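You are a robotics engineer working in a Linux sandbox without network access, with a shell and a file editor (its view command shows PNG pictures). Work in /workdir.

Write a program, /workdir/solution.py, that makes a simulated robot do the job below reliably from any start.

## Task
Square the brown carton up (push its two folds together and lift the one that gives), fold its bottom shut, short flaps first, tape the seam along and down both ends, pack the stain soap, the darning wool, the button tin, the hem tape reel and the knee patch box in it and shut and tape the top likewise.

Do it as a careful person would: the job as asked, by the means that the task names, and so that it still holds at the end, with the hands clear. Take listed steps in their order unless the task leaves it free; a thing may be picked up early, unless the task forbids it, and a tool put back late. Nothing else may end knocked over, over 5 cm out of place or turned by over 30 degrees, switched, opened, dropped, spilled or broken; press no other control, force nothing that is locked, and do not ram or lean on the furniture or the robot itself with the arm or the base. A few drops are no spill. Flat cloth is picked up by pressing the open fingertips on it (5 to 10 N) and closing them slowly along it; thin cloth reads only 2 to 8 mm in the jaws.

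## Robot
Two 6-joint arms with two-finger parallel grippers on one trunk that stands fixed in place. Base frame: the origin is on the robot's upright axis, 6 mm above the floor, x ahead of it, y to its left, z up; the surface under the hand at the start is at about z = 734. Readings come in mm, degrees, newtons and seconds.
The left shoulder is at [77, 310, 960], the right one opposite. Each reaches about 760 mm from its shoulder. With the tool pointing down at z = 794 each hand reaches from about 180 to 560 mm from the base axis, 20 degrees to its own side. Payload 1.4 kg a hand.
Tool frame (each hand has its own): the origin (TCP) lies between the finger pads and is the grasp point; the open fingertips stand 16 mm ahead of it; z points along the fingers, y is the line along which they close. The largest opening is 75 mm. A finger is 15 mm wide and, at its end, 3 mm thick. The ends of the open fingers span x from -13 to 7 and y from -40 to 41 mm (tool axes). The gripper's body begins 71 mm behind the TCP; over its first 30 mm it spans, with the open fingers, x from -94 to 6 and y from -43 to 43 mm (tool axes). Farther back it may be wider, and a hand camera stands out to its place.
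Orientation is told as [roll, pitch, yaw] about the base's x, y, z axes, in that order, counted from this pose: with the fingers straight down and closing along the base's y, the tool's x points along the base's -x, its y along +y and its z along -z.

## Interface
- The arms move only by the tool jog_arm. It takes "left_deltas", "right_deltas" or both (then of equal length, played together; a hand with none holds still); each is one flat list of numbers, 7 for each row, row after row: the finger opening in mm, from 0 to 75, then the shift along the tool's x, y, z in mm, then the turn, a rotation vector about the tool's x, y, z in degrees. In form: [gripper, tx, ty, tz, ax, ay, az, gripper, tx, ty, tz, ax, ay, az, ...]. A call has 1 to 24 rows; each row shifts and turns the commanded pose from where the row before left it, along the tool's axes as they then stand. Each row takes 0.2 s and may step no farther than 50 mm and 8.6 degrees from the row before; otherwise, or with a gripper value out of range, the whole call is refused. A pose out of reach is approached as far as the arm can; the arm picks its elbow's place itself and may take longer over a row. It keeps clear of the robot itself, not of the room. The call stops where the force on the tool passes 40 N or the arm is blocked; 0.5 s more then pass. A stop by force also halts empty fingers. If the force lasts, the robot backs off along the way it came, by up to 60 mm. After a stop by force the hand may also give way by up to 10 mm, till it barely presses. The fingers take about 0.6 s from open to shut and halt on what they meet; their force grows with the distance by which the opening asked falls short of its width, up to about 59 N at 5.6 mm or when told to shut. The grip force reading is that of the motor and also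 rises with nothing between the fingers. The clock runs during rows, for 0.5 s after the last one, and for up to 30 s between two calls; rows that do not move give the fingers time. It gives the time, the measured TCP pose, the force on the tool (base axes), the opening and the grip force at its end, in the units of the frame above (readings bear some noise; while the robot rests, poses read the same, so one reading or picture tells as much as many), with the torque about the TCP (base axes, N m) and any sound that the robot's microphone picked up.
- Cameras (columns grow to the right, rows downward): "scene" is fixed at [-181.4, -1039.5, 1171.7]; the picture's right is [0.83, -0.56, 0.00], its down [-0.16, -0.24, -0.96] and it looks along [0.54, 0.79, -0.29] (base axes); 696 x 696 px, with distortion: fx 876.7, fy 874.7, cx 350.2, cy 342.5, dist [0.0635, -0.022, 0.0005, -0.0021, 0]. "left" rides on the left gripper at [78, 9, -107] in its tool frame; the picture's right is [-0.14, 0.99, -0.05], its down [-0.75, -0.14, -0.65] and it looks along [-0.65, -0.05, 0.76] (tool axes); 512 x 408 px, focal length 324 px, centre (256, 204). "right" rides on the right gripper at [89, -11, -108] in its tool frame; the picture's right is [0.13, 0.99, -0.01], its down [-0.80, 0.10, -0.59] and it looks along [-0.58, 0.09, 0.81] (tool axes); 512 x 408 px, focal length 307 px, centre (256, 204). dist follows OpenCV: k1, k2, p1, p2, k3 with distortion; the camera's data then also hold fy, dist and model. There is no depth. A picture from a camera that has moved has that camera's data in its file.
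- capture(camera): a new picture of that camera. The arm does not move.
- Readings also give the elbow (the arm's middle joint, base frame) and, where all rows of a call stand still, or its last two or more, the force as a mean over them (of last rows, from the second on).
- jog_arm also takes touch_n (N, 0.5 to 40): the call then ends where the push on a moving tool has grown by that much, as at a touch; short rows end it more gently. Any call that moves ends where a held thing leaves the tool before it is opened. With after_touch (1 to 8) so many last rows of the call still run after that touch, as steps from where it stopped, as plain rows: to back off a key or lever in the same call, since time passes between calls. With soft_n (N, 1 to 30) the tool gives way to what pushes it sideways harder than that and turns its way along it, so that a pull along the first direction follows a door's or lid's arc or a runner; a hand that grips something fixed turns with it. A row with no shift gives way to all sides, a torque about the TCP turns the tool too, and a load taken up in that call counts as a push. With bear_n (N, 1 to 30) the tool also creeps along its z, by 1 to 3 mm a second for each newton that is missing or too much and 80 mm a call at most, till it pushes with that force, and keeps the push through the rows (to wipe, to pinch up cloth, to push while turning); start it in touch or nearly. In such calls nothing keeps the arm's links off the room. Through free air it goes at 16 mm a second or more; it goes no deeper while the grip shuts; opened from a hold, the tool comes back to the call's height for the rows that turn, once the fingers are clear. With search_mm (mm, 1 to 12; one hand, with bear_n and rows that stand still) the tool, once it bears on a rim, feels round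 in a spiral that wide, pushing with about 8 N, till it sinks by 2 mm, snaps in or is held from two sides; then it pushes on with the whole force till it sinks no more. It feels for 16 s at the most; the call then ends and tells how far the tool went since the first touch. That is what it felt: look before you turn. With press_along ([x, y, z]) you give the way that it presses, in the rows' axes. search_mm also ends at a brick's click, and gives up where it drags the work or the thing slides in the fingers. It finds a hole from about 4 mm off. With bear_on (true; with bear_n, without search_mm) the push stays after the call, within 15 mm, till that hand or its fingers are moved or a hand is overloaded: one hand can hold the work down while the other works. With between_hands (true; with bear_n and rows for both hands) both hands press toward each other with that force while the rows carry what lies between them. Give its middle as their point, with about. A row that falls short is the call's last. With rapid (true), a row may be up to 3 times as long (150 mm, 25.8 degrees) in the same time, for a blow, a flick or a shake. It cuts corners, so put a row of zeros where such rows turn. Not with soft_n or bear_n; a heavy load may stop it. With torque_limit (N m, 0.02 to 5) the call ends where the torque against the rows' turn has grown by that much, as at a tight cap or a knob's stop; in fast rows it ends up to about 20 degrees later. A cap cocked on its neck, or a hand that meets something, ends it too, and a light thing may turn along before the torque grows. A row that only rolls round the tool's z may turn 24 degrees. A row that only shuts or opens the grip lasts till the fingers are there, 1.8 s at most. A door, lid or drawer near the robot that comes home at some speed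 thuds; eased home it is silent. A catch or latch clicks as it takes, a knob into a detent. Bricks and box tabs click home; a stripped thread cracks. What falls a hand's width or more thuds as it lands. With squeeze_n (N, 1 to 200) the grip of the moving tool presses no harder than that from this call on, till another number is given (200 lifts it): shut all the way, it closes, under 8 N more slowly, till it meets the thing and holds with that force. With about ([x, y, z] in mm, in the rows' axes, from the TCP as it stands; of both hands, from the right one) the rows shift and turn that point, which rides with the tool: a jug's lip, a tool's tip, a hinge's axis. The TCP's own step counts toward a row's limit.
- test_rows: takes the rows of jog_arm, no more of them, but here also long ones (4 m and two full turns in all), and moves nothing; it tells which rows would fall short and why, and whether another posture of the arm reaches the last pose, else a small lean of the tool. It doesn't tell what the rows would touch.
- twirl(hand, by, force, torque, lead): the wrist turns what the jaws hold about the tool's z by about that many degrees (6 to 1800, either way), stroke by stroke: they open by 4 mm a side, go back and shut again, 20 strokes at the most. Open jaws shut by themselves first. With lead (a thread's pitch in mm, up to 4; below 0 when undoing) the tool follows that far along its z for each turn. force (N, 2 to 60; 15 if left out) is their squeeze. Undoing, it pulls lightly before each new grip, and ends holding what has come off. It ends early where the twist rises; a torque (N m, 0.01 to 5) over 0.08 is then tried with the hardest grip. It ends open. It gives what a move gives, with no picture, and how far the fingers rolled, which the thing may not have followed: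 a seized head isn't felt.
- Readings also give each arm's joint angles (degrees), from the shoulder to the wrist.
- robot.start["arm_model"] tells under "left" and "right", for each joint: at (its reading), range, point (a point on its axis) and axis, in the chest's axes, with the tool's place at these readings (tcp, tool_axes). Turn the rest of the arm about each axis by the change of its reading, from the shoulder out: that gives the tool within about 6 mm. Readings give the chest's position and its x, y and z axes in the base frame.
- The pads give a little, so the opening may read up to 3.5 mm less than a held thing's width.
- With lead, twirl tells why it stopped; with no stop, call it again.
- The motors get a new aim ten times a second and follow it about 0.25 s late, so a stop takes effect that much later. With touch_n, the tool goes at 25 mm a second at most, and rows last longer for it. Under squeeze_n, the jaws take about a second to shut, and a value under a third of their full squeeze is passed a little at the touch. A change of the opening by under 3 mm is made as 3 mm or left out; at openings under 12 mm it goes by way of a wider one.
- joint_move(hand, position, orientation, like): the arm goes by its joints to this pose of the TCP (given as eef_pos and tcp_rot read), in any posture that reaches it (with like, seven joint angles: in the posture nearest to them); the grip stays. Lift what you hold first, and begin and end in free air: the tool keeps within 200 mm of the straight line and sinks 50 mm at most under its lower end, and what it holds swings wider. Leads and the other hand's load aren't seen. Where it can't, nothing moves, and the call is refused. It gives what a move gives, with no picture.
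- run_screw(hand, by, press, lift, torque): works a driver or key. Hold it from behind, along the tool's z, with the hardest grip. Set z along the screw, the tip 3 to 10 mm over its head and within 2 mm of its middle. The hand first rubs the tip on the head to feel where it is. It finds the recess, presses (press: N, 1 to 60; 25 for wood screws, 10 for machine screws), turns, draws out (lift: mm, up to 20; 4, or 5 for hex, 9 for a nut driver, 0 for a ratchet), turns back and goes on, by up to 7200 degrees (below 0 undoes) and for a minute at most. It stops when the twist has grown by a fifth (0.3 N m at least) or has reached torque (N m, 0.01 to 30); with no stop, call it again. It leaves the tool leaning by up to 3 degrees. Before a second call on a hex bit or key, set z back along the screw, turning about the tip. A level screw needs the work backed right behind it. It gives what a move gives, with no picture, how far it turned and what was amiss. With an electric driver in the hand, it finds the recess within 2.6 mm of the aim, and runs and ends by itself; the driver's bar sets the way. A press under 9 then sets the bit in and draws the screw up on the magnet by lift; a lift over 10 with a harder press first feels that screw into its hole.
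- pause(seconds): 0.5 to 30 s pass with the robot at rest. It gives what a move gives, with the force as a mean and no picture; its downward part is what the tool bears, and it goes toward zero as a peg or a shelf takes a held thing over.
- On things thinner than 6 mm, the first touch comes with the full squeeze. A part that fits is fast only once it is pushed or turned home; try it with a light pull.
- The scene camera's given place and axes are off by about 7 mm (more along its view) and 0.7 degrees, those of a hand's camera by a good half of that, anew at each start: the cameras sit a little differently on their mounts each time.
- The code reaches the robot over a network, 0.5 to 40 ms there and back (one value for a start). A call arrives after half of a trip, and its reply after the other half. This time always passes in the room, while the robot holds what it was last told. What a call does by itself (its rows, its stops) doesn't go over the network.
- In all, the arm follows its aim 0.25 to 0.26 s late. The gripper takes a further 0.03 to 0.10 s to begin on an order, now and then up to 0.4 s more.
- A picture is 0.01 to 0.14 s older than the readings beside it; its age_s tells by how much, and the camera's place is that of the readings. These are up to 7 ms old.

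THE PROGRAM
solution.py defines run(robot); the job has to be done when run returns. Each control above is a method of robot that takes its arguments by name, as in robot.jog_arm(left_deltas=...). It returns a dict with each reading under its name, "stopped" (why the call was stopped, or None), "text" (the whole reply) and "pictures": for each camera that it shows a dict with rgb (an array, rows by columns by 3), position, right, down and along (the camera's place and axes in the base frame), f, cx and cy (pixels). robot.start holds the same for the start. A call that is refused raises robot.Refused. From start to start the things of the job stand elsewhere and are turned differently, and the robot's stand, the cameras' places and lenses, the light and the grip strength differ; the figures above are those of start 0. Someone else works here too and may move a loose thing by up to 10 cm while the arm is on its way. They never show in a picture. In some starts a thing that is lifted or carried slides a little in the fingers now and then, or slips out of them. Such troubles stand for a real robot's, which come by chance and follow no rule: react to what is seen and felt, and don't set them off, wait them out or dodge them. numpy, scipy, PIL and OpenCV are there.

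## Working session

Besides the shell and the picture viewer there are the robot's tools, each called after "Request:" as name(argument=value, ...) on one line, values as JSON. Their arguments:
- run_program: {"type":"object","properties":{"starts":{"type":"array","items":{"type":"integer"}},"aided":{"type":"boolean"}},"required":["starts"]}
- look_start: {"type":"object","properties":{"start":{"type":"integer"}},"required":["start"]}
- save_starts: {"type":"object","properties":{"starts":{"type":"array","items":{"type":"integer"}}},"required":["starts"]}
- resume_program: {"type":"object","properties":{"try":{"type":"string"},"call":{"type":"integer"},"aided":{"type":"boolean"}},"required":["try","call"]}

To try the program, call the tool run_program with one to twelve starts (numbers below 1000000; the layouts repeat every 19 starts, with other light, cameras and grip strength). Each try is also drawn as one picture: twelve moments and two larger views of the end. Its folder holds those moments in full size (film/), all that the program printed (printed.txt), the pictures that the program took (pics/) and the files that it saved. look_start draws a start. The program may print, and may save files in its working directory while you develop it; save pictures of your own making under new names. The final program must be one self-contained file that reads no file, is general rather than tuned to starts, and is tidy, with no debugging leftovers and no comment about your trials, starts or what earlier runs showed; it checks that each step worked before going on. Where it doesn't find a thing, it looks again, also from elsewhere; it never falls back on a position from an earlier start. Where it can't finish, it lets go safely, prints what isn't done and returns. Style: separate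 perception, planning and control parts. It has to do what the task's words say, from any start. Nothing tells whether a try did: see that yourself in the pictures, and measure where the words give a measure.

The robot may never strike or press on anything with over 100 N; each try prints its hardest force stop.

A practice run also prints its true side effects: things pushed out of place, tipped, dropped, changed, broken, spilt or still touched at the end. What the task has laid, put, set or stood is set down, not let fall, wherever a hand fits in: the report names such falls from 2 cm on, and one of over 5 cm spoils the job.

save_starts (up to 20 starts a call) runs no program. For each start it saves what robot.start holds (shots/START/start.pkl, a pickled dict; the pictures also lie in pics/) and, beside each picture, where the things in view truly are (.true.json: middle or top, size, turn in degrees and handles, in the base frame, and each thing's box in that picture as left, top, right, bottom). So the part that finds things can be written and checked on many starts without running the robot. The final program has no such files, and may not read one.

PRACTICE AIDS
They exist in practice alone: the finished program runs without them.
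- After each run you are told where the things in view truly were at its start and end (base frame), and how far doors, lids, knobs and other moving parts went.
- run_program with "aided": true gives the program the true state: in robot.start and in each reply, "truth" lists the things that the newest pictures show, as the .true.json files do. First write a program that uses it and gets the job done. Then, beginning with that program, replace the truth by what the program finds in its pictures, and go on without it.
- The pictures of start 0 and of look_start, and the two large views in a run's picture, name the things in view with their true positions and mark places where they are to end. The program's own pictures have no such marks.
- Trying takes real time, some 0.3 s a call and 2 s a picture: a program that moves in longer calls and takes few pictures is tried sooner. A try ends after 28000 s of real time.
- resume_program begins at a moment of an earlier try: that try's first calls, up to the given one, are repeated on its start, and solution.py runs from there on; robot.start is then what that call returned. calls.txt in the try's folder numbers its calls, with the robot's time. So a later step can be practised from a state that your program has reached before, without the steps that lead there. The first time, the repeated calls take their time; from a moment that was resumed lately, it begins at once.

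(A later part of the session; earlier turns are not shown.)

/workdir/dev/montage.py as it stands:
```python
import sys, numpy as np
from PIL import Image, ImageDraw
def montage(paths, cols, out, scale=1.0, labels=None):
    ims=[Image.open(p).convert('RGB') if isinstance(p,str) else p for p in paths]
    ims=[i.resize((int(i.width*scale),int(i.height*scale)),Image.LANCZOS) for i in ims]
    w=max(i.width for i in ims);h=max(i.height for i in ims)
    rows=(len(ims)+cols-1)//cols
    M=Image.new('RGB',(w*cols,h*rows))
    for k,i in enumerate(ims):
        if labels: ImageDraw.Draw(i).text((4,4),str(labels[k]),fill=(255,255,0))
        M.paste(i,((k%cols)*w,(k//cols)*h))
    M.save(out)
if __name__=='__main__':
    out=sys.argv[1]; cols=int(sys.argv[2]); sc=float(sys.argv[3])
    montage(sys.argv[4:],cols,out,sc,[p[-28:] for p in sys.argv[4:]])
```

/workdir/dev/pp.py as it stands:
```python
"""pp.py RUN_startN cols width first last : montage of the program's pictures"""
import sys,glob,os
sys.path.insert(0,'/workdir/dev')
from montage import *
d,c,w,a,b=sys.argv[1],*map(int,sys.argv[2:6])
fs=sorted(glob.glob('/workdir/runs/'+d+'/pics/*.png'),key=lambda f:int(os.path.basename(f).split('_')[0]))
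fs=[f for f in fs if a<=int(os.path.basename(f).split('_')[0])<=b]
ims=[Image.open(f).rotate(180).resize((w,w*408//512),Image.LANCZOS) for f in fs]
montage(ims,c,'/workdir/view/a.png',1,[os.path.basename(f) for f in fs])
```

View /workdir/runs/109_start212/film.png

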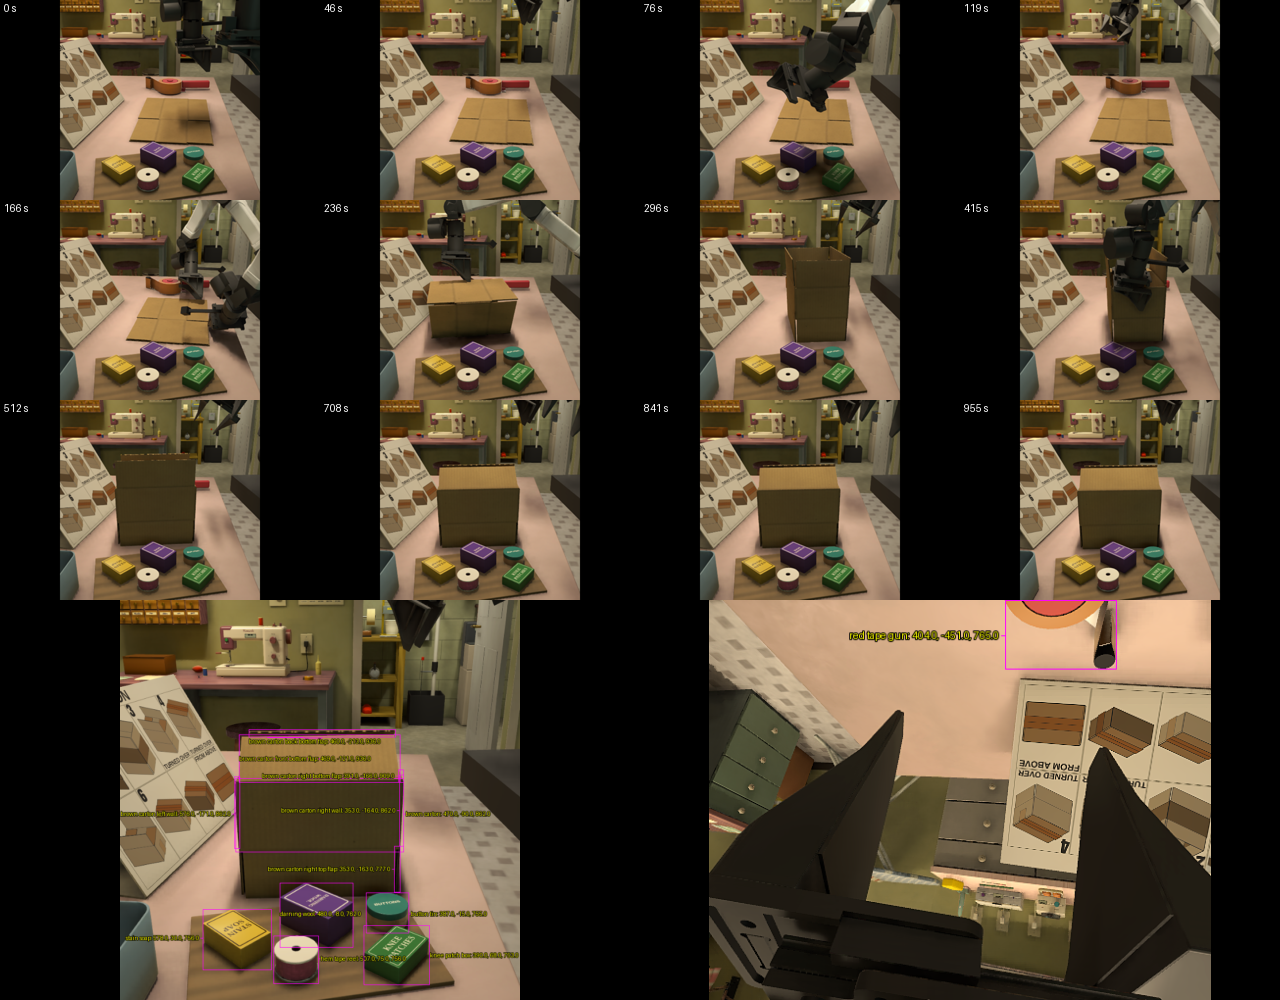

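```bash
cd /workdir && sed -n 262,326p runs/109_start212/calls.txt | cut -c1-200 | paste - - - ; ls runs/109_start212/pics | sed -n 120,190p | paste - - - - - -
```

```text
262 570.9 s jog_arm	263 571.6 s jog_arm	264 575.8 s jog_arm
265 575.8 s capture	266 575.9 s capture	267 577.6 s jog_arm
268 578.7 s jog_arm	269 579.6 s jog_arm	270 580.6 s jog_arm
271 581.5 s jog_arm	272 582.5 s jog_arm	273 583.5 s jog_arm
274 584.7 s jog_arm	275 585.7 s jog_arm	276 586.6 s jog_arm
277 587.6 s jog_arm	278 594.1 s pause	279 597.5 s jog_arm
280 599.6 s jog_arm	281 601.5 s jog_arm	282 607.0 s jog_arm
283 611.3 s jog_arm	284 615.6 s jog_arm	285 615.6 s capture
286 615.7 s capture	287 622.4 s jog_arm	288 623.2 s jog_arm
289 627.6 s jog_arm	290 627.6 s capture	291 627.6 s capture
292 629.3 s jog_arm	293 632.9 s jog_arm	294 634.1 s jog_arm
295 637.3 s jog_arm	296 637.3 s capture	297 641.5 s jog_arm
298 641.5 s capture	299 643.6 s jog_arm	300 644.6 s jog_arm
301 646.5 s jog_arm	302 647.5 s jog_arm	303 648.6 s jog_arm
304 649.4 s joint_move	305 650.1 s joint_move	306 652.0 s jog_arm
307 653.9 s jog_arm	308 655.2 s jog_arm	309 660.7 s jog_arm
310 662.3 s jog_arm	311 667.5 s jog_arm	312 672.1 s jog_arm
313 672.1 s capture	314 672.2 s capture	315 678.5 s jog_arm
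316 679.5 s jog_arm	317 684.0 s jog_arm	318 684.0 s capture
319 684.0 s capture	320 689.6 s jog_arm	321 691.0 s jog_arm
322 696.4 s jog_arm	323 697.3 s jog_arm	324 702.1 s jog_arm
325 702.2 s capture	326 702.2 s capture	
255_left.png	256_right.json	256_right.png	265_left.json	265_left.png	266_right.json
266_right.png	270_left.json	270_left.png	271_right.json	271_right.png	282_left.json
282_left.png	283_right.json	283_right.png	287_left.json	287_left.png	288_right.json
288_right.png	300_left.json	300_left.png	301_right.json	301_right.png	307_left.json
307_left.png	308_right.json	308_right.png	328_left.json	328_left.png	329_right.json
329_right.png	333_left.json	333_left.png	334_right.json	334_right.png	340_right.json
340_right.png	342_right.json	342_right.png	358_left.json	358_left.png	359_right.json
359_right.png	363_left.json	363_left.png	364_right.json	364_right.png	370_left.json
370_left.png	371_right.json	371_right.png	380_right.json	380_right.png	382_right.json
382_right.png	384_right.json	384_right.png	387_right.json	387_right.png	389_right.json
389_right.png	392_right.json	392_right.png	395_right.json	395_right.png	397_right.json
397_right.png	399_right.json	399_right.png	402_right.json	402_right.png	
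```

```bash
cd /workdir && python3 dev/pp.py 109_start212 3 420 333 389
```

```text
(no output)
```

View /workdir/view/a.png

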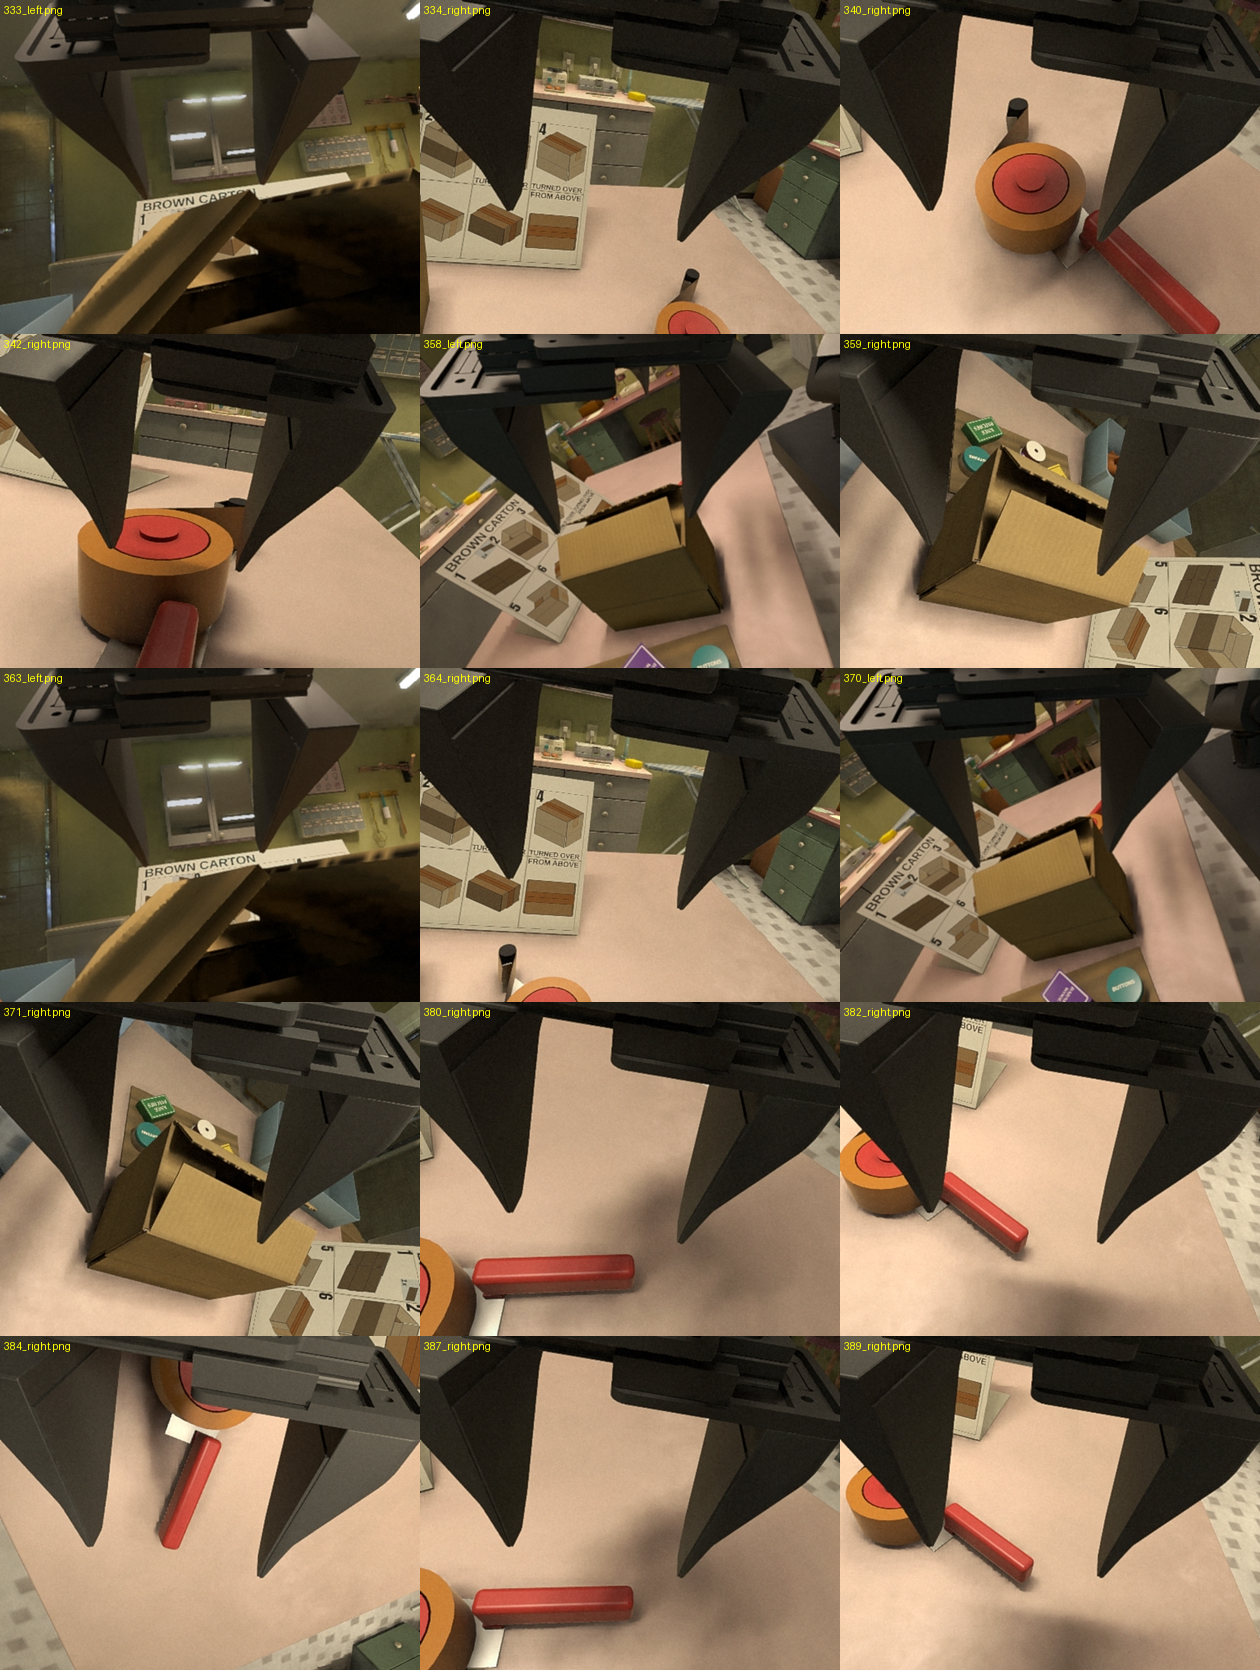

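```bash
cd /workdir && dev/use "real='all'" && cat solution.py
```

```text
import sys; sys.path.insert(0,'/workdir/dev')
import lab
def run(robot): lab.run(robot,real='all')
```

Request:
run_program(starts=[206,212,209], aided=true)

```text
start 206: the program ran to its end; ended at 1873 s after 914 calls; force stops 0; side effects: none; picture: runs/110_start206/film.png
truly, at the start (base frame, mm): brown carton middle [509.0, -170.0, 751.0], turned -62.0 degrees; stain soap middle [485.0, 70.0, 769.0], turned -114.0 degrees; brown carton inside top [470.0, -192.0, 827.0], turned -62.0 degrees; darning wool middle [406.0, 144.0, 775.0], turned -109.0 degrees; button tin middle [380.0, 80.0, 768.0], turned 62.0 degrees; hem tape reel middle [519.0, 144.0, 769.0], turned 68.0 degrees; knee patch box middle [599.0, 106.0, 766.0], turned 24.0 degrees; brown carton left bottom flap middle [417.0, -180.0, 757.0], turned to 0.0 degrees (shut 90.0, open 0.0); brown carton front bottom flap middle [431.0, -213.0, 751.0], turned to 0.0 degrees (shut 90.0, open 0.0); goods board middle [496.0, 116.0, 752.0], turned -90.0 degrees; brown carton left wall middle [492.0, -139.0, 757.0], turned to 2.0 degrees (shut 90.0, open 0.0); brown carton left top flap middle [567.0, -99.0, 757.0], turned to 0.0 degrees (shut 90.0, open 0.0); brown carton back bottom flap middle [502.0, -344.0, 760.0], turned to 0.0 degrees (shut 90.0, open 0.0); brown carton front top flap middle [587.0, -128.0, 751.0], turned to 0.0 degrees (shut 90.0, open 0.0); brown carton back wall middle [580.0, -302.0, 760.0], turned to 178.0 degrees (shut 90.0, open 0.0); brown carton right bottom flap middle [522.0, -373.0, 753.0], turned to -0.0 degrees (shut 90.0, open 0.0)
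truly, at the end (base frame, mm): brown carton middle [462.0, -101.0, 801.0], turned 0.0 degrees; brown carton left top flap middle [392.0, -176.0, 848.0], turned to 90.1 degrees (shut 90.0, open 0.0); brown carton back top flap middle [469.0, -216.0, 852.0], turned to 90.3 degrees (shut 90.0, open 0.0); brown carton left wall middle [354.0, -178.0, 801.0], turned to 87.4 degrees (shut 90.0, open 0.0); brown carton back wall middle [469.0, -254.0, 801.0], turned to 92.6 degrees (shut 90.0, open 0.0); red tape gun middle [447.0, -533.0, 778.0], turned -27.0 degrees; brown carton front top flap middle [462.0, -139.0, 852.0], turned to 90.3 degrees (shut 90.0, open 0.0); brown carton back bottom flap middle [469.0, -216.0, 751.0], turned to 90.0 degrees (shut 90.0, open 0.0); goods board middle [499.0, 120.0, 752.0], turned -92.0 degrees
truly, parts that move: brown carton left bottom flap turns from 90 (shut) to 0 (open) degrees: 0 at the start, 0 to 151.9 on the way, 89.7 at the end; brown carton front bottom flap turns from 90 (shut) to 0 (open) degrees: 0 at the start, -4.9 to 90.4 on the way, 90 at the end; brown carton left wall turns from 90 (shut) to 0 (open) degrees: 2 at the start, 2 to 135 on the way, 87.4 at the end; brown carton left top flap turns from 90 (shut) to 0 (open) degrees: 0 at the start, 0 to 150.8 on the way, 90.1 at the end; brown carton back bottom flap turns from 90 (shut) to 0 (open) degrees: 0 at the start, -9.9 to 90.3 on the way, 90 at the end; brown carton front top flap turns from 90 (shut) to 0 (open) degrees: 0 at the start, -1.7 to 90.4 on the way, 90.3 at the end; brown carton back wall turns from 90 (shut) to 0 (open) degrees: 178 at the start, 45 to 178 on the way, 92.6 at the end; brown carton right bottom flap turns from 90 (shut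) to 0 (open) degrees: -0 at the start, -0.1 to 150.1 on the way, 89.7 at the end
452 Setback: a move was cut short (stopped in row 7 (right hand): the held thing left the tool; the commanded pose is now the measured one).
912 The carton is packed and sealed.

start 212: the program ran to its end; ended at 2397 s after 1168 calls; force stops 0; side effects: none; picture: runs/110_start212/film.png
truly, at the start (base frame, mm): brown carton middle [419.0, -223.0, 737.0], turned -99.0 degrees; stain soap middle [578.0, 30.0, 756.0], turned 43.0 degrees; brown carton inside top [375.0, -216.0, 814.0], turned -99.0 degrees; darning wool middle [480.0, -8.0, 762.0], turned 47.0 degrees; button tin middle [387.0, -15.0, 755.0], turned -169.0 degrees; hem tape reel middle [507.0, 75.0, 756.0], turned 131.0 degrees; knee patch box middle [390.0, 68.0, 753.0], turned -131.0 degrees; brown carton front bottom flap middle [332.0, -209.0, 737.0], turned to 0.0 degrees (shut 90.0, open 0.0); brown carton left bottom flap middle [341.0, -175.0, 744.0], turned to 0.0 degrees (shut 90.0, open 0.0); brown carton back bottom flap middle [307.0, -356.0, 747.0], turned to 0.0 degrees (shut 90.0, open 0.0); brown carton left wall middle [425.0, -188.0, 744.0], turned to 2.0 degrees (shut 90.0, open 0.0); brown carton back wall middle [395.0, -371.0, 747.0], turned to 178.0 degrees (shut 90.0, open 0.0); brown carton front top flap middle [507.0, -237.0, 737.0], turned to 0.0 degrees (shut 90.0, open 0.0); brown carton left top flap middle [509.0, -202.0, 744.0], turned to 0.0 degrees (shut 90.0, open 0.0); brown carton back top flap middle [483.0, -385.0, 747.0], turned to 0.0 degrees (shut 90.0, open 0.0); goods board middle [489.0, 31.0, 739.0], turned -82.0 degrees
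truly, at the end (base frame, mm): brown carton middle [485.0, -111.0, 788.0], turned -2.0 degrees; brown carton left top flap middle [409.0, -185.0, 834.0], turned to 91.9 degrees (shut 90.0, open 0.0); brown carton back top flap middle [482.0, -226.0, 838.0], turned to 90.4 degrees (shut 90.0, open 0.0); brown carton left wall middle [371.0, -184.0, 788.0], turned to 89.6 degrees (shut 90.0, open 0.0); brown carton back wall middle [481.0, -264.0, 788.0], turned to 90.4 degrees (shut 90.0, open 0.0); brown carton front top flap middle [484.0, -149.0, 838.0], turned to 90.4 degrees (shut 90.0, open 0.0); red tape gun middle [367.0, -623.0, 765.0], turned -3.0 degrees; brown carton right top flap middle [557.0, -190.0, 834.0], turned to 91.6 degrees (shut 90.0, open 0.0)
truly, parts that move: brown carton front bottom flap turns from 90 (shut) to 0 (open) degrees: 0 at the start, -3.5 to 90.6 on the way, 90 at the end; brown carton left bottom flap turns from 90 (shut) to 0 (open) degrees: 0 at the start, 0 to 152.6 on the way, 89.7 at the end; brown carton back bottom flap turns from 90 (shut) to 0 (open) degrees: 0 at the start, -10.7 to 90.6 on the way, 90 at the end; brown carton left wall turns from 90 (shut) to 0 (open) degrees: 2 at the start, 2 to 135 on the way, 89.6 at the end; brown carton back wall turns from 90 (shut) to 0 (open) degrees: 178 at the start, 45 to 178 on the way, 90.4 at the end; brown carton front top flap turns from 90 (shut) to 0 (open) degrees: 0 at the start, -1.1 to 90.4 on the way, 90.4 at the end; brown carton left top flap turns from 90 (shut) to 0 (open) degrees: 0 at the start, 0 to 151.2 on the way, 91.9 at the end; brown carton back top flap turns from 90 (shut) to 0 (open) degrees: 0 at the start, -1.8 to 90.5 on the way, 90.4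 at the end
451 Setback: the fingers missed the stain soap.
477 Setback: the fingers did not get round the stain soap.
504 Setback: the fingers did not get round the stain soap.
531 Setback: the fingers did not get round the stain soap.
558 Setback: the fingers did not get round the stain soap.
585 Setback: the fingers did not get round the stain soap.
612 Setback: the fingers did not get round the stain soap.
639 Setback: the fingers did not get round the stain soap.
666 Setback: the fingers did not get round the stain soap.
693 Setback: the fingers did not get round the stain soap.
720 Setback: the fingers did not get round the stain soap.
1166 The carton is packed and sealed.

start 209: the program ran to its end; ended at 1856 s after 887 calls; force stops 0; side effects: none; picture: runs/110_start209/film.png
truly, at the start (base frame, mm): stain soap middle [551.0, 109.0, 752.0], turned -174.0 degrees; brown carton inside top [454.0, -152.0, 811.0], turned -72.0 degrees; darning wool middle [459.0, 69.0, 758.0], turned 110.0 degrees; button tin middle [356.0, 53.0, 752.0], turned -112.0 degrees; hem tape reel middle [458.0, 171.0, 752.0], turned 121.0 degrees; knee patch box middle [358.0, 139.0, 749.0], turned -122.0 degrees; brown carton left bottom flap middle [405.0, -131.0, 741.0], turned to 0.0 degrees (shut 90.0, open 0.0); brown carton front bottom flap middle [412.0, -166.0, 734.0], turned to 0.0 degrees (shut 90.0, open 0.0); brown carton back bottom flap middle [458.0, -308.0, 743.0], turned to 0.0 degrees (shut 90.0, open 0.0); brown carton left wall middle [486.0, -105.0, 741.0], turned to 2.0 degrees (shut 90.0, open 0.0); brown carton right bottom flap middle [472.0, -341.0, 737.0], turned to -0.0 degrees (shut 90.0, open 0.0); brown carton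 back wall middle [542.0, -281.0, 743.0], turned to 178.0 degrees (shut 90.0, open 0.0); brown carton right wall middle [553.0, -315.0, 737.0], turned to 2.0 degrees (shut 90.0, open 0.0); brown carton left top flap middle [567.0, -79.0, 741.0], turned to 0.0 degrees (shut 90.0, open 0.0); brown carton front top flap middle [581.0, -111.0, 734.0], turned to 0.0 degrees (shut 90.0, open 0.0); brown carton back top flap middle [627.0, -254.0, 743.0], turned to 0.0 degrees (shut 90.0, open 0.0)
truly, at the end (base frame, mm): brown carton middle [454.0, -76.0, 785.0], turned 4.0 degrees; brown carton left top flap middle [389.0, -156.0, 832.0], turned to 90.2 degrees (shut 90.0, open 0.0); brown carton back top flap middle [468.0, -191.0, 835.0], turned to 90.3 degrees (shut 90.0, open 0.0); brown carton left wall middle [351.0, -160.0, 785.0], turned to 87.4 degrees (shut 90.0, open 0.0); brown carton back wall middle [471.0, -229.0, 785.0], turned to 92.6 degrees (shut 90.0, open 0.0); brown carton front top flap middle [457.0, -114.0, 835.0], turned to 90.3 degrees (shut 90.0, open 0.0); red tape gun middle [487.0, -552.0, 761.0], turned -7.0 degrees; goods board middle [461.0, 111.0, 735.0], turned -85.0 degrees; brown carton back bottom flap middle [468.0, -191.0, 734.0], turned to 90.0 degrees (shut 90.0, open 0.0)
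truly, parts that move: brown carton left bottom flap turns from 90 (shut) to 0 (open) degrees: 0 at the start, 0 to 153.7 on the way, 89.7 at the end; brown carton front bottom flap turns from 90 (shut) to 0 (open) degrees: 0 at the start, -4.2 to 90.4 on the way, 90 at the end; brown carton back bottom flap turns from 90 (shut) to 0 (open) degrees: 0 at the start, -9.8 to 90.4 on the way, 90 at the end; brown carton left wall turns from 90 (shut) to 0 (open) degrees: 2 at the start, 2 to 135 on the way, 87.4 at the end; brown carton right bottom flap turns from 90 (shut) to 0 (open) degrees: -0 at the start, -0 to 151.6 on the way, 89.7 at the end; brown carton back wall turns from 90 (shut) to 0 (open) degrees: 178 at the start, 45 to 178 on the way, 92.6 at the end; brown carton right wall turns from 90 (shut) to 0 (open) degrees: 2 at the start, 2 to 135 on the way, 87.4 at the end; brown carton left top flap turns from 90 (shut) to 0 (open) degrees: 0 at the start, 0 to 150 on the way, 90.2 at the end
885 The carton is packed and sealed.
```

```bash
cd /workdir && cat dev/g && ls runs/110_start212 | head -20 && grep -n "Setback" runs/110_start212/*.txt | head -20
```

```text
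#!/bin/bash
# dev/g run start from to [pattern]  compact
/workdir/dev/seg $1 $2 $3 $4 260 | grep -E "${5:-.}" | sed -E 's/ t0 / /; s/ sq(8[5-9]|9[0-5]) / /; s/_the_?//; s/ \([0-9.]+s\)//; s/ sim [0-9]+ real [0-9]+//' | cut -c1-${6:-160}
calls.txt
d_0065_calibrate.pkl
d_0065_find_scene.pkl
d_0065_find_thing.pkl
d_0070_still_there.pkl
d_0094_find_carton.pkl
d_0098_still_there.pkl
d_0123_find_carton.pkl
d_0127_still_there.pkl
d_0139_find_carton.pkl
d_0142_still_there.pkl
d_0165_find_carton.pkl
d_0169_still_there.pkl
d_0192_find_carton.pkl
d_0195_still_there.pkl
d_0204_find_carton.pkl
d_0208_still_there.pkl
d_0217_find_carton.pkl
d_0220_still_there.pkl
d_0229_find_carton.pkl
runs/110_start212/log.txt:438:!! Setback: the fingers missed the stain soap.
runs/110_start212/log.txt:471:!! Setback: the fingers did not get round the stain soap.
runs/110_start212/log.txt:505:!! Setback: the fingers did not get round the stain soap.
runs/110_start212/log.txt:539:!! Setback: the fingers did not get round the stain soap.
runs/110_start212/log.txt:573:!! Setback: the fingers did not get round the stain soap.
runs/110_start212/log.txt:607:!! Setback: the fingers did not get round the stain soap.
runs/110_start212/log.txt:641:!! Setback: the fingers did not get round the stain soap.
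runs/110_start212/log.txt:675:!! Setback: the fingers did not get round the stain soap.
runs/110_start212/log.txt:709:!! Setback: the fingers did not get round the stain soap.
runs/110_start212/log.txt:743:!! Setback: the fingers did not get round the stain soap.
runs/110_start212/log.txt:777:!! Setback: the fingers did not get round the stain soap.
runs/110_start212/printed.txt:1:451 Setback: the fingers missed the stain soap.
runs/110_start212/printed.txt:2:477 Setback: the fingers did not get round the stain soap.
runs/110_start212/printed.txt:3:504 Setback: the fingers did not get round the stain soap.
runs/110_start212/printed.txt:4:531 Setback: the fingers did not get round the stain soap.
runs/110_start212/printed.txt:5:558 Setback: the fingers did not get round the stain soap.
runs/110_start212/printed.txt:6:585 Setback: the fingers did not get round the stain soap.
runs/110_start212/printed.txt:7:612 Setback: the fingers did not get round the stain soap.
runs/110_start212/printed.txt:8:639 Setback: the fingers did not get round the stain soap.
runs/110_start212/printed.txt:9:666 Setback: the fingers did not get round the stain soap.
```

```bash
cd /workdir && cat src/55_plans.py | sed -n 330,614p
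```

```text
    """
    carton, (x, y, yaw) = scene.carton, scene.upturned
    leftward = axis(carton.wall(side_flaps(carton)['left']), 'y')
    start = frame(apply(carton.pose, (0, 0, -14)), Z, np.cross(leftward, Z))
    end = shift(x, y, scene.floor + 14 + (HEIGHT + BOARD) / 2) @ turn('z', yaw)
    by = 45 + wrap(135 - atan2(*axis(inv(start) @ carton.pose, 'z')[::2]))
    share = np.clip(np.arange(-3, 11) / 6, 0, 1)
    course = between(start, end, share)
    course[:, 2, 3] = np.interp(range(14), (0, 3, 9, 13),
                                (start[2, 3], scene.floor + 195, scene.floor + 170, end[2, 3]))
    checked = [0, 3, 5, 7, 9, 11, 12, 13]

    def grip(hand, side, shifting, duty):
        space = room(scene, hand, 0, BUT_PADS)
        inward = -side * axis(course[checked], 'y') - .05 * Z

        def tool(p, k, off=0):
            tilt = p[..., :2] + p[..., 3:] * np.interp(k, *shifting)[..., None]
            at = course[k] @ shift(0, side * (WIDTH / 2 + BOARD + 2 + off), 0)
            return at @ pointing(tilt[..., 0] - 90 * side, tilt[..., 1], p[..., 2] - side * by * share[k]) @ shift(-TIP)

        def score(p):
            poses = tool(p[:, None], checked)
            edgewise, flatwise = ((axis(poses, name) * inward).sum(-1) for name in 'xy')
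            skew = np.max([np.abs(flatwise), .03 - edgewise, edgewise - .35], 0)
            ease = space.least(poses, tool(p[:, None], [0, 13], 25), enough=8)
            return ease - skew**2 @ duty - over(skew, .5).max(1) * 60 - .03 * norm(p[:, 3:])

        starts = [(*tilt, roll, -tilt[0], 5) for tilt in ((0, 8), (-16, 22)) for roll in range(15, 360, 60)]
        p = settle(score, (8, 6, 25, 8, 10), starts, 'turn the carton over', -10, rounds=9, count=400)
        return lambda *where: tool(p, *where)

    tools = {'left': grip('left', 1, ((10, 11, 12, 13), (0, .1, .5, 1)), (90, 90, 90, 90, 90, 90, 10, 3)),
             'right': grip('right', -1, ((3, 9), (0, 1)), (2, 2, 2, 2, 30, 60, 90, 90))}
    return course, tools, carton.moved(end @ turn('y', by) @ inv(start) @ carton.pose)


# ============================================================== planning: taping

GUN_GRIP = shift(-50, HANDLE[1], -5) @ turn('y', 150)
OFF_END = LENGTH / 2 + BOARD + ROLLER_RADIUS
DRAWN_ASIDE = 2     # the pressing arm gives way to the left

# The roller's course in the lid's frame: along, up, the gun's lean, the force on the carton and
# the direction in which tape is drawn, if it is. It goes round the corners in the air.
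Roll = namedtuple('Roll', 'along up lean press draw', defaults=(None,))
READY = Roll(-142, -5, 24, 0)
ONTO_FAR_END = [Roll(-138, -49, 16, 0), Roll(-OFF_END, -49, 14, 1), Roll(-OFF_END, -48, 14, 7)]
UP_FAR_END = [Roll(-OFF_END, -42, 14, 7), Roll(-OFF_END, -36, 15, 7, 90), Roll(-OFF_END, -28, 16, 7, 90),
              Roll(-OFF_END, -19, 18, 7, 90), Roll(-OFF_END, -10, 21, 6, 90)]
ROUND_CORNER = [Roll(-OFF_END, 5, 23, 0, 90), Roll(-120, 24, 26, 0, 80), Roll(-106, 25, 28, 0, 80),
                Roll(-93, 12, 30, 2), Roll(-90, 12, 30, 8)]
ONTO_LID = [Roll(-83, 12, 32, 9, 0), Roll(-70, 12, 34, 9, 0), Roll(-70, 12, 34, 9)]
ALONG_SEAM = [Roll(along, 12, 40 + along / 12, 9, 0) for along in (-55, -30, 0, 30, 55, 74, 85, 92, 98, 104)]
ONTO_NEAR_END = [Roll(105, 12, 50, 0, 0), Roll(120, 12, 50, 0, 0), Roll(132, 4, 50, 0, -30), Roll(134, -7, 50, 0, -60),
                 Roll(OFF_END, -13, 50, 2, -90)]
DOWN_NEAR_END = [Roll(OFF_END, -17, 50, 4.5, -90), Roll(OFF_END, -28, 50, 5, -90), Roll(OFF_END, -40, 49, 5.5, -90)]
CUTTING = [Roll(OFF_END, up, lean, 5.5, -90) for up, lean in ((-48, 48), (-51, 41), (-53, 34), (-55, 26), (-56, 18))]
AWAY = [Roll(145, 10, 42, 0), Roll(100, 60, 42, 0)]


def sits_well(held):
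    """Whether the gun is held nearly as it is meant to be."""
    slid = place(inv(held.pose)) - place(GUN_GRIP)
    return abs(slid[0]) < 18 and abs(slid[2]) < 11 and norm(rotvec_of(held.pose @ GUN_GRIP)) < 7


def gun_at(lid, roll, skew=(0, 0)):
    """The gun at a point of its course; skew is its turn off the seam's line at the far and at the near end."""
    turned = np.dot(skew, .5 + vec(-.5, .5) * roll.along / OFF_END)
    roller = lid @ shift(roll.along, DRAWN_ASIDE, roll.up) @ turn('z', turned)
    return roller @ turn('y', roll.lean) @ frame(0 * Z, Y, -Z) @ shift(-ROLLER)


def hand_at(lid, roll, skew, held):
    """The tool at a point of the gun's course; the gun leans more wherever the arm would have to stretch."""
    tools = gun_at(lid, roll._replace(lean=roll.lean + np.arange(0, 10, .5)), skew) @ inv(held.pose)
    return tools[np.minimum(inverse('right', tools)[:, 2], LOWEST[2] + 15).argmax()]


def flat_skew(carton):
    """The skew that lays the roller flat on the end walls, as far as that favours the arm's reach."""
    return np.clip(round(carton.corner - 90), (-3, -1), 0)


def taping_ease(scene, lids, skews, grip=GUN_GRIP):
    """For each lid or skew, the least ease of the left arm on the lid and of the right arm on its way over it."""
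    space = Space('right', np.r_[hand_balls('right', 20), Thing(GUN, inv(grip)).balls()], scene.floor, [scene.backdrop])
    extremes = (READY, ONTO_FAR_END[0]._replace(lean=20), UP_FAR_END[3]._replace(lean=19), ROUND_CORNER[1],
                ALONG_SEAM[-2], ONTO_NEAR_END[3], DOWN_NEAR_END[0], *CUTTING[::4])
    right = space.least(*(gun_at(lids, roll, skews) @ grip for roll in extremes))
    return np.minimum(right, joint_room(inverse('left', shift(18 * Z) @ beside_seam(lids))) - 3)


def plan_skew(scene, grip=GUN_GRIP):
    """The best skew with which the gun gets well along the whole seam, and how good that is."""
    skews = np.array(list(product((-13, -11, -9, -7, *range(-5, 4), 5), repeat=2)))
    ease = taping_ease(scene, scene.carton.lid, skews, grip)
    scores = np.minimum(ease, 5) - np.abs(skews - flat_skew(scene.carton)).sum(1)
    return skews[scores.argmax()], scores.max()


def plan_taping_place(scene):
    """Place and heading of the carton at which the gun gets all along the seam."""
    tray = scene.things[TRAY].blocks()

    def score(x):
        spot = shift(x[:, 0], x[:, 1], scene.carton.pose[2, 3])
        cartons = [scene.carton.moved(spot @ shift(short * X) @ turn('z', x[:, 2] + astray))
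                   for short, astray in ((0, 0), (0, -2), (0, 2), (-18, 0))]
        foot = corners_of(cartons[0].blocks()[:4]) * (1 - Z) + scene.floor * Z
        ease = np.min([taping_ease(scene, carton.lid, flat_skew(carton)) for carton in cartons], 0)
        return ease - over(30, block_distance(foot, tray).min(1)) - over(np.abs(x[:, 1] + 165), 30) * .1

    return settle(score, (20, 20, 5), (475, scene.upturned[1], 175), 'tape the carton', -15)


def plan_straddle(scene):
    """The left hand with a fingertip on each long flap, and its opening, by the flaps' angle."""
    carton, gun = scene.carton, Thing(GUN, gun_at(scene.carton.lid, ONTO_LID[-1]))
    angles = np.linspace(min(carton.upper[1], carton.upper[3]), 90, 3)
    space = room(scene, 'left', 40, BUT_PADS)
    space = space.besides(carton.blocks(range(4)) + [carton.flap_block(k, angles) for k in LONG] + gun.blocks())
    right_arm = arm_balls('right', inverse('right', gun.pose @ GUN_GRIP), hand_balls('right', gun.width))
    taping = replace(space, blocks=[], other=right_arm)

    def tool(x, angle, up=0):
        height = 67 * cos(angle) + BOARD / 2 * (sin(angle) - 1) + up
        return carton.lid @ shift(0, 0, height) @ pointing(180 + x[..., 0], x[..., 1]) @ shift(-TIP)

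    def score(x):
        ease = np.minimum(space.least(tool(x[:, None], angles), enough=15), taping.ease(tool(x, 90)))
        return ease - .15 * np.abs(x[:, 0])

    x = settle(score, (10, 10), (-30, 35), 'hold the long flaps down', rounds=6)

    def opening(angle):
        return np.minimum((WIDTH + BOARD * (1 + cos(angle)) - 134 * sin(angle)) / cos(x[0]), 75)

    return lambda *where: tool(x, *where), opening


def beside_seam(lid):
    """The left fingertips on the lid, clear of the passing gun."""
    return lid @ shift(-40, -58, 0) @ pointing(125, 35) @ shift(-TIP)


# ============================================================== planning: the goods

Pick = namedtuple('Pick', 'hand way grip opening strained', defaults=(False,))

# Places along the carton, across it away from the robot, and above its floor. What stands tall is in the middle,
# where the short flaps pass it as they are creased.
SLOTS = {'stain soap': (-11, 31, 0), 'darning wool': (-7, -32, 0), 'button tin': (70, 20, 0),
         'hem tape reel': (-5, -33, 40), 'knee patch box': (-6, 33, 28)}
OUT_OF_CARTON = 25, 25, 30, 40, 40, 40
BERTH = 14      # that a hand gives the open flaps when it works beside the carton


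def grip_on(thing, tilt):
    """The tool in a thing's frame, tilted about the line along which it closes."""
    return shift(0, 0, abs(thing.half[2] - 14)) @ turn('y', 180 + tilt) @ shift(2, 0, -9)


def wide_opening(thing):
    return min(max(thing.width + 18, 55), 75)


def plan_way_up(scene, hand, thing, tool):
    """A hand's way up from a lying thing."""
    return way_out(room(scene, hand, wide_opening(thing), BUT_PADS, thing.name), tool, Z, (35, 45))


def resting(thing, lean, tip):
    """A thing's pose, counted from its place at rest, when it stands tilted on an edge."""
    return shift(0, 0, thing.half[1] * np.abs(sin(lean)) + thing.half[0] * np.abs(sin(tip))) @ spin(vec(lean, tip, 0))


def plan_putting_back(scene, hand, held):
    """The way up from where a held thing lay; it is set down tilted or turned only if the arm needs that."""
    def tool(x):
        there = scene.things[held.name].pose @ turn('z', x[..., 2])
        return there @ resting(held, x[..., 0], x[..., 1]) @ inv(held.pose)

    x = best_of(lambda x: np.minimum(joint_room(inverse(hand, tool(x))), 2) - .2 * np.abs(x).sum(1), (4, 4, 6))[0]
    return plan_way_up(scene, hand, held, tool(x))


def stretch(hand, tools):
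    """How far the elbow is opened beyond where the arm moves true."""
    return over(-inverse(hand, tools)[..., 2], 28)


def plan_pick(scene, hand, thing, tilt=None):
    """How a hand takes a thing, with that tilt if one is given and as wide as there is room; None if it cannot."""
    def grip(x):
        spun = x[..., 2] if thing.round else 180 * np.round(x[..., 2] / 180)
        return turn('z', spun), grip_on(thing, x[..., 0] if tilt is None else tilt + 0 * x[..., 0])

    def tool(x):
        spun, held = grip(x)
        return thing.pose @ spun @ turn('x', x[..., 1]) @ held

    def score(space, x):
        cost = np.abs(x[:, :2]) @ (.03, .25) + over(np.abs(x[:, :2]), (35, 12)).sum(1) + .12 * stretch(hand, tool(x))
        return space.least(tool(x), shift(0, 0, 30) @ tool(x), enough=6) - cost

    outside = not scene.holds(thing)
    for spare, berth, needed in ((26, BERTH, 1), (20, BERTH, 0), (15, BERTH, -3), (20, BERTH / 3, 0), (15, 0, -3)):
        opening = min(thing.width + spare, 75)
        space = room(scene, hand, opening, without=thing.name).besides(widened(scene.carton.blocks(), berth * outside))
        space.floor -= 10
        space.blocks = [block for block in space.blocks if block.paint != 'wood']
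        x, best = best_of(partial(score, space), (15, 6, 120))
        if space.ease(tool(x)) > needed and best > -10:
            strained = stretch(hand, tool(x)) > 12 or abs(x[1]) > 6 or berth < BERTH
            way = way_out(space, tool(x), Z, (35, 40) if outside else OUT_OF_CARTON)
            return Pick(hand, way, grip(x)[1], opening, strained and outside)
    return None


def stowing_tilt(thing):
    """The tilt of the grip at which the hand fits in the carton over a thing's place."""
    return (7 - SLOTS[thing.name][0]) / 1.77


def plan_stowing(scene, held):
    """The right hand's way from the held thing's place in the carton up into the open."""
    carton, (along, across, up) = scene.carton, SLOTS[held.name]
    bottom = carton.pose @ turn('z', 180 * (carton.pose[0, 1] < 0)) @ shift(0, 0, 6 - HEIGHT / 2)
    slot = bottom @ shift(along, across, up + held.half[2])
    shaft = [Block(block.pose @ shift(0, 60, 0), block.half + (0, 60, 0))
             for k in range(4) for block in (carton.wall_block(k), carton.flap_block(k))]
    space = replace(room(scene, 'right', held.width, BUT_TIPS), blocks=shaft)
    beside = [block for block in scene.blocks(held.name) if block.pose[2, 3] + block.half[2] > slot[2, 3]]
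    balls = held.balls()

    def tool(x):
        return slot @ shift(x[..., 2], x[..., 3], 0) @ resting(held, x[..., 0], x[..., 1]) @ inv(held.pose)

    def score(x):
        free = (block_distance(apply(tool(x), balls[:, :3]), beside) - balls[:, 3]).min(1)
        cost = .1 * np.abs(x).sum(1) + over(np.abs(x), (10, 10, 10, 5)).sum(1)
        return space.least(tool(x), enough=10) - over(9, free) - cost

    x = settle(score, (6, 3, 4, 3), (0, 0, 0, 0), f'put the {held.name} in the carton', -15, rounds=7)
    return way_out(space, tool(x), Z, OUT_OF_CARTON)


def plan_handing_on(scene, thing, tilt):
    """The left hand's pick, and its way up from a free place where it can leave the thing for the right one."""
    tray, pick = scene.things[TRAY], plan_pick(scene, 'left', thing)
    if pick is None:
        raise Trouble(f'the {thing.name} is out of reach')
    others = [block for block in scene.blocks(thing.name) if block.paint != 'wood']
    footprint = list(product((-1, -.5, 0, .5, 1), (-1, 0, 1), [0])) * thing.half

    def spot(x):
        flat = shift(x[..., 0], x[..., 1], 0) @ turn('z', x[..., 2])
        outside = (np.abs(apply(inv(tray.pose) @ flat, CORNERS * thing.half)[..., :2]) - tray.half[:2]).max(-1)
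        on_tray = outside.max(-1) < 0
        margin = np.where(on_tray, 8 - outside.max(-1), outside.min(-1))
        return shift(0, 0, scene.floor + on_tray * 2 * tray.half[2] + thing.half[2]) @ flat, margin

    def giving(x):
        return spot(x)[0] @ resting(thing, x[..., 3], x[..., 4]) @ pick.grip

    def score(left, right, x):
        there, margin = spot(x)
        grips = [there @ turn('z', spun) @ grip_on(thing, tilt) for spun in (0, 180)]
        taking = [right.least(tools, enough=10) - .3 * stretch('right', tools) for tools in grips]
        free = block_distance(apply(there, footprint), left.blocks).min(1) - 8
        ease = np.min([left.least(giving(x)), np.max(taking, 0), margin, free], 0)
        return ease - over(350, x[:, 0]) - .3 * np.abs(x[:, 3:]).sum(1) - .1 * stretch('left', giving(x))

    def option(berth):
        blocks = others + widened(scene.carton.blocks(), berth)
        spaces = [Space(hand, hand_balls(hand, 72), scene.floor - 10, blocks) for hand in HANDS]
        x, best = best_of(partial(score, *spaces), (70, 70, 120, 3, 3), vec(420, 10, 0, 0, 0), count=1000)
        return best + berth / 2 * (best > -1), spaces[0], x

    best, space, x = max(map(option, (BERTH, BERTH / 3)), key=lambda found: found[0])
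    if best < -5:
        raise Trouble(f'no place was found to hand the {thing.name} on')
    return pick, way_out(space, giving(x), Z, (35, 40))
```

```bash
cd /workdir && sed -n 418,475p runs/110_start212/log.txt | cut -c1-230; echo ...; sed -n 795,815p runs/110_start212/log.txt | cut -c1-230
```

```text
434 lay_down:34 L[352 158 779] m[3 0 1] F[0 0 1] g45 held[3 -1 2]
435 lay_down:36 L[361 156 747] m[-5 2 -2] F[0 0 0] g45 held[3 -1 2]
436 lay_down:38 L[358 157 745] m[-3 1 0] F[0 0 -2] g45 held[3 -1 2]
437 lay_down:44 L[359 157 745] m[-3 1 0] F[0 0 1] g45 held[3 -1 2]
438 lay_down:46 L[359 157 745] m[-3 1 0] F[0 0 1] g63
439 lay_down:47 L[358 157 821] m[-3 0 -1] F[0 0 0] g63
MARK 439 stain soap sim 928 real 1014
440 go:48 L[311 174 893] m[0 -1 0] F[0 0 1] g73
441 == find_thing [354 163 746] y-55 (0.2s) 
      true [356 162 750] y-55
442 park:51 L[314 321 1066] m[1 2 0] F[0 0 0] g73
444 go:48 R[354 162 814] m[2 0 -1] F[0 -1 2] g71
445 == still_there [358 165 742] y-55 (0.1s) 
      true [356 162 750] y-55
446 take:14 R[354 165 774] m[5 -1 0] F[0 -1 2] g71
447 take:15 R[353 165 773] m[5 -2 0] F[1 -1 2] g71
448 take:16 R[354 166 740] m[4 -2 -2] F[1 -1 2] g71
449 take:17 R[355 166 740] m[3 -2 -2] F[1 -2 2] g71
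450 take:20 R[352 166 738] m[6 -3 0] F[0 -1 3] g31
451 take:22 R[352 166 738] m[6 -3 0] F[0 -1 3] g71
!! Setback: the fingers missed the stain soap.
452 back_off:70 R[355 156 799] m[3 -3 -2] F[0 -1 3] g71
454 go:48 R[267 -328 984] m[-1 1 -2] F[0 0 0] g74
455 go:48 L[300 -6 1018] m[-1 1 0] F[0 0 0] g73
457 == find_carton C[424 -235 783] y94 t0 sq91 u[1 0 0 -2] (0.7s) 
      true C[426 -234 788] y95 t0 sq90 u[0 0 0 1]
458 go:48 L[311 175 888] m[0 1 0] F[0 0 0] g73
459 == find_thing [374 259 745] y-56 (0.2s) 
      true [375 259 750] y-55
460 go:48 C[426 -235 788] y95 t0 sq90 u[0 0 0 1] L[428 13 890] m[-1 0 0] F[0 0 0] g73
461 == find_thing [479 6 757] y-44 (0.3s) 
      true [481 6 762] y-44
462 go:48 L[338 18 889] m[0 -3 -1] F[0 0 -1] g73
463 == find_thing [386 -15 752] y9 (0.1s) 
      true [387 -15 755] y9
464 go:48 L[451 89 890] m[0 -1 -1] F[0 0 -1] g73
465 == find_thing [504 76 753] y7 (0.1s) 
      true [507 75 756] y8
466 go:48 C[426 -234 788] y95 t0 sq90 u[0 0 0 1] L[346 97 886] m[3 -1 1] F[0 0 -1] g73
467 == find_thing [389 68 749] y49 (0.2s) 
      true [390 68 753] y49
MARK 467 stain soap sim 980 real 1053
468 go:48 L[329 255 889] m[1 1 -1] F[0 0 -1] g73
469 == find_thing [373 260 746] y-55 (0.2s) 
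      true [375 259 750] y-55
470 park:51 L[313 322 1068] m[2 1 -2] F[1 0 -2] g73
472 go:48 R[371 263 816] m[5 -2 -2] F[0 -2 2] g71
473 == still_there [377 262 743] y-56 (0.1s) 
      true [375 259 750] y-55
474 take:14 R[374 262 773] m[6 0 0] F[0 -3 5] g71
475 take:15 R[381 261 775] m[0 0 -2] F[0 -1 1] g71
476 take:16 R[380 260 749] m[-1 1 -10] F[0 0 2] g71
477 take:17 R[382 259 748] m[-3 2 -9] F[1 3 -3] g71
!! Setback: the fingers did not get round the stain soap.
478 back_off:66 R[382 259 748] m[-3 2 -9] F[0 2 -2] g71
479 back_off:70 R[365 245 799] m[4 -1 -3] F[0 -2 3] g71
481 go:48 R[262 -332 984] m[1 1 -2] F[1 -1 -2] g74
482 go:48 L[309 0 1017] m[-1 3 0] F[0 0 0] g73
...
      true [507 75 756] y8
736 go:48 C[426 -234 788] y95 t0 sq90 u[0 0 0 1] L[346 96 890] m[-1 1 0] F[0 0 0] g73
737 == find_thing [390 69 749] y48 (0.2s) 
      true [390 68 753] y49
MARK 737 stain soap sim 1480 real 1420
738 go:48 L[325 257 890] m[1 0 -3] F[0 0 -1] g73
739 == find_thing [371 257 746] y-54 (0.2s) 
      true [372 256 750] y-55
740 park:51 L[314 321 1068] m[1 2 -2] F[1 0 -2] g73
742 go:48 R[371 252 811] m[5 2 3] F[-1 -3 5] g71
743 == still_there [378 260 743] y-56 (0.1s) 
      true [372 256 750] y-55
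744 take:14 R[380 262 773] m[0 -3 1] F[-1 -4 4] g71
745 take:15 R[380 262 773] m[0 -4 1] F[-1 -5 4] g71
746 take:16 R[381 255 748] m[-2 4 -9] F[-1 -3 4] g71
747 take:17 R[380 256 747] m[-1 4 -9] F[-1 -1 2] g71
748 take:20 R[382 256 746] m[-3 3 -7] F[-1 -3 5] g50
749 take:27 R[381 257 746] m[-2 2 -3] F[-1 -3 6] g50 held[-8 -8 3]
750 take:27 R[379 257 748] m[0 2 -1] F[-2 -5 8] g49 held[-6 -9 2]
751 take:28 R[374 255 810] m[7 2 4] F[-1 -4 7] g49 held[-3 -8 1]
MARK 751 stain soap sim 1507 real 1441
```

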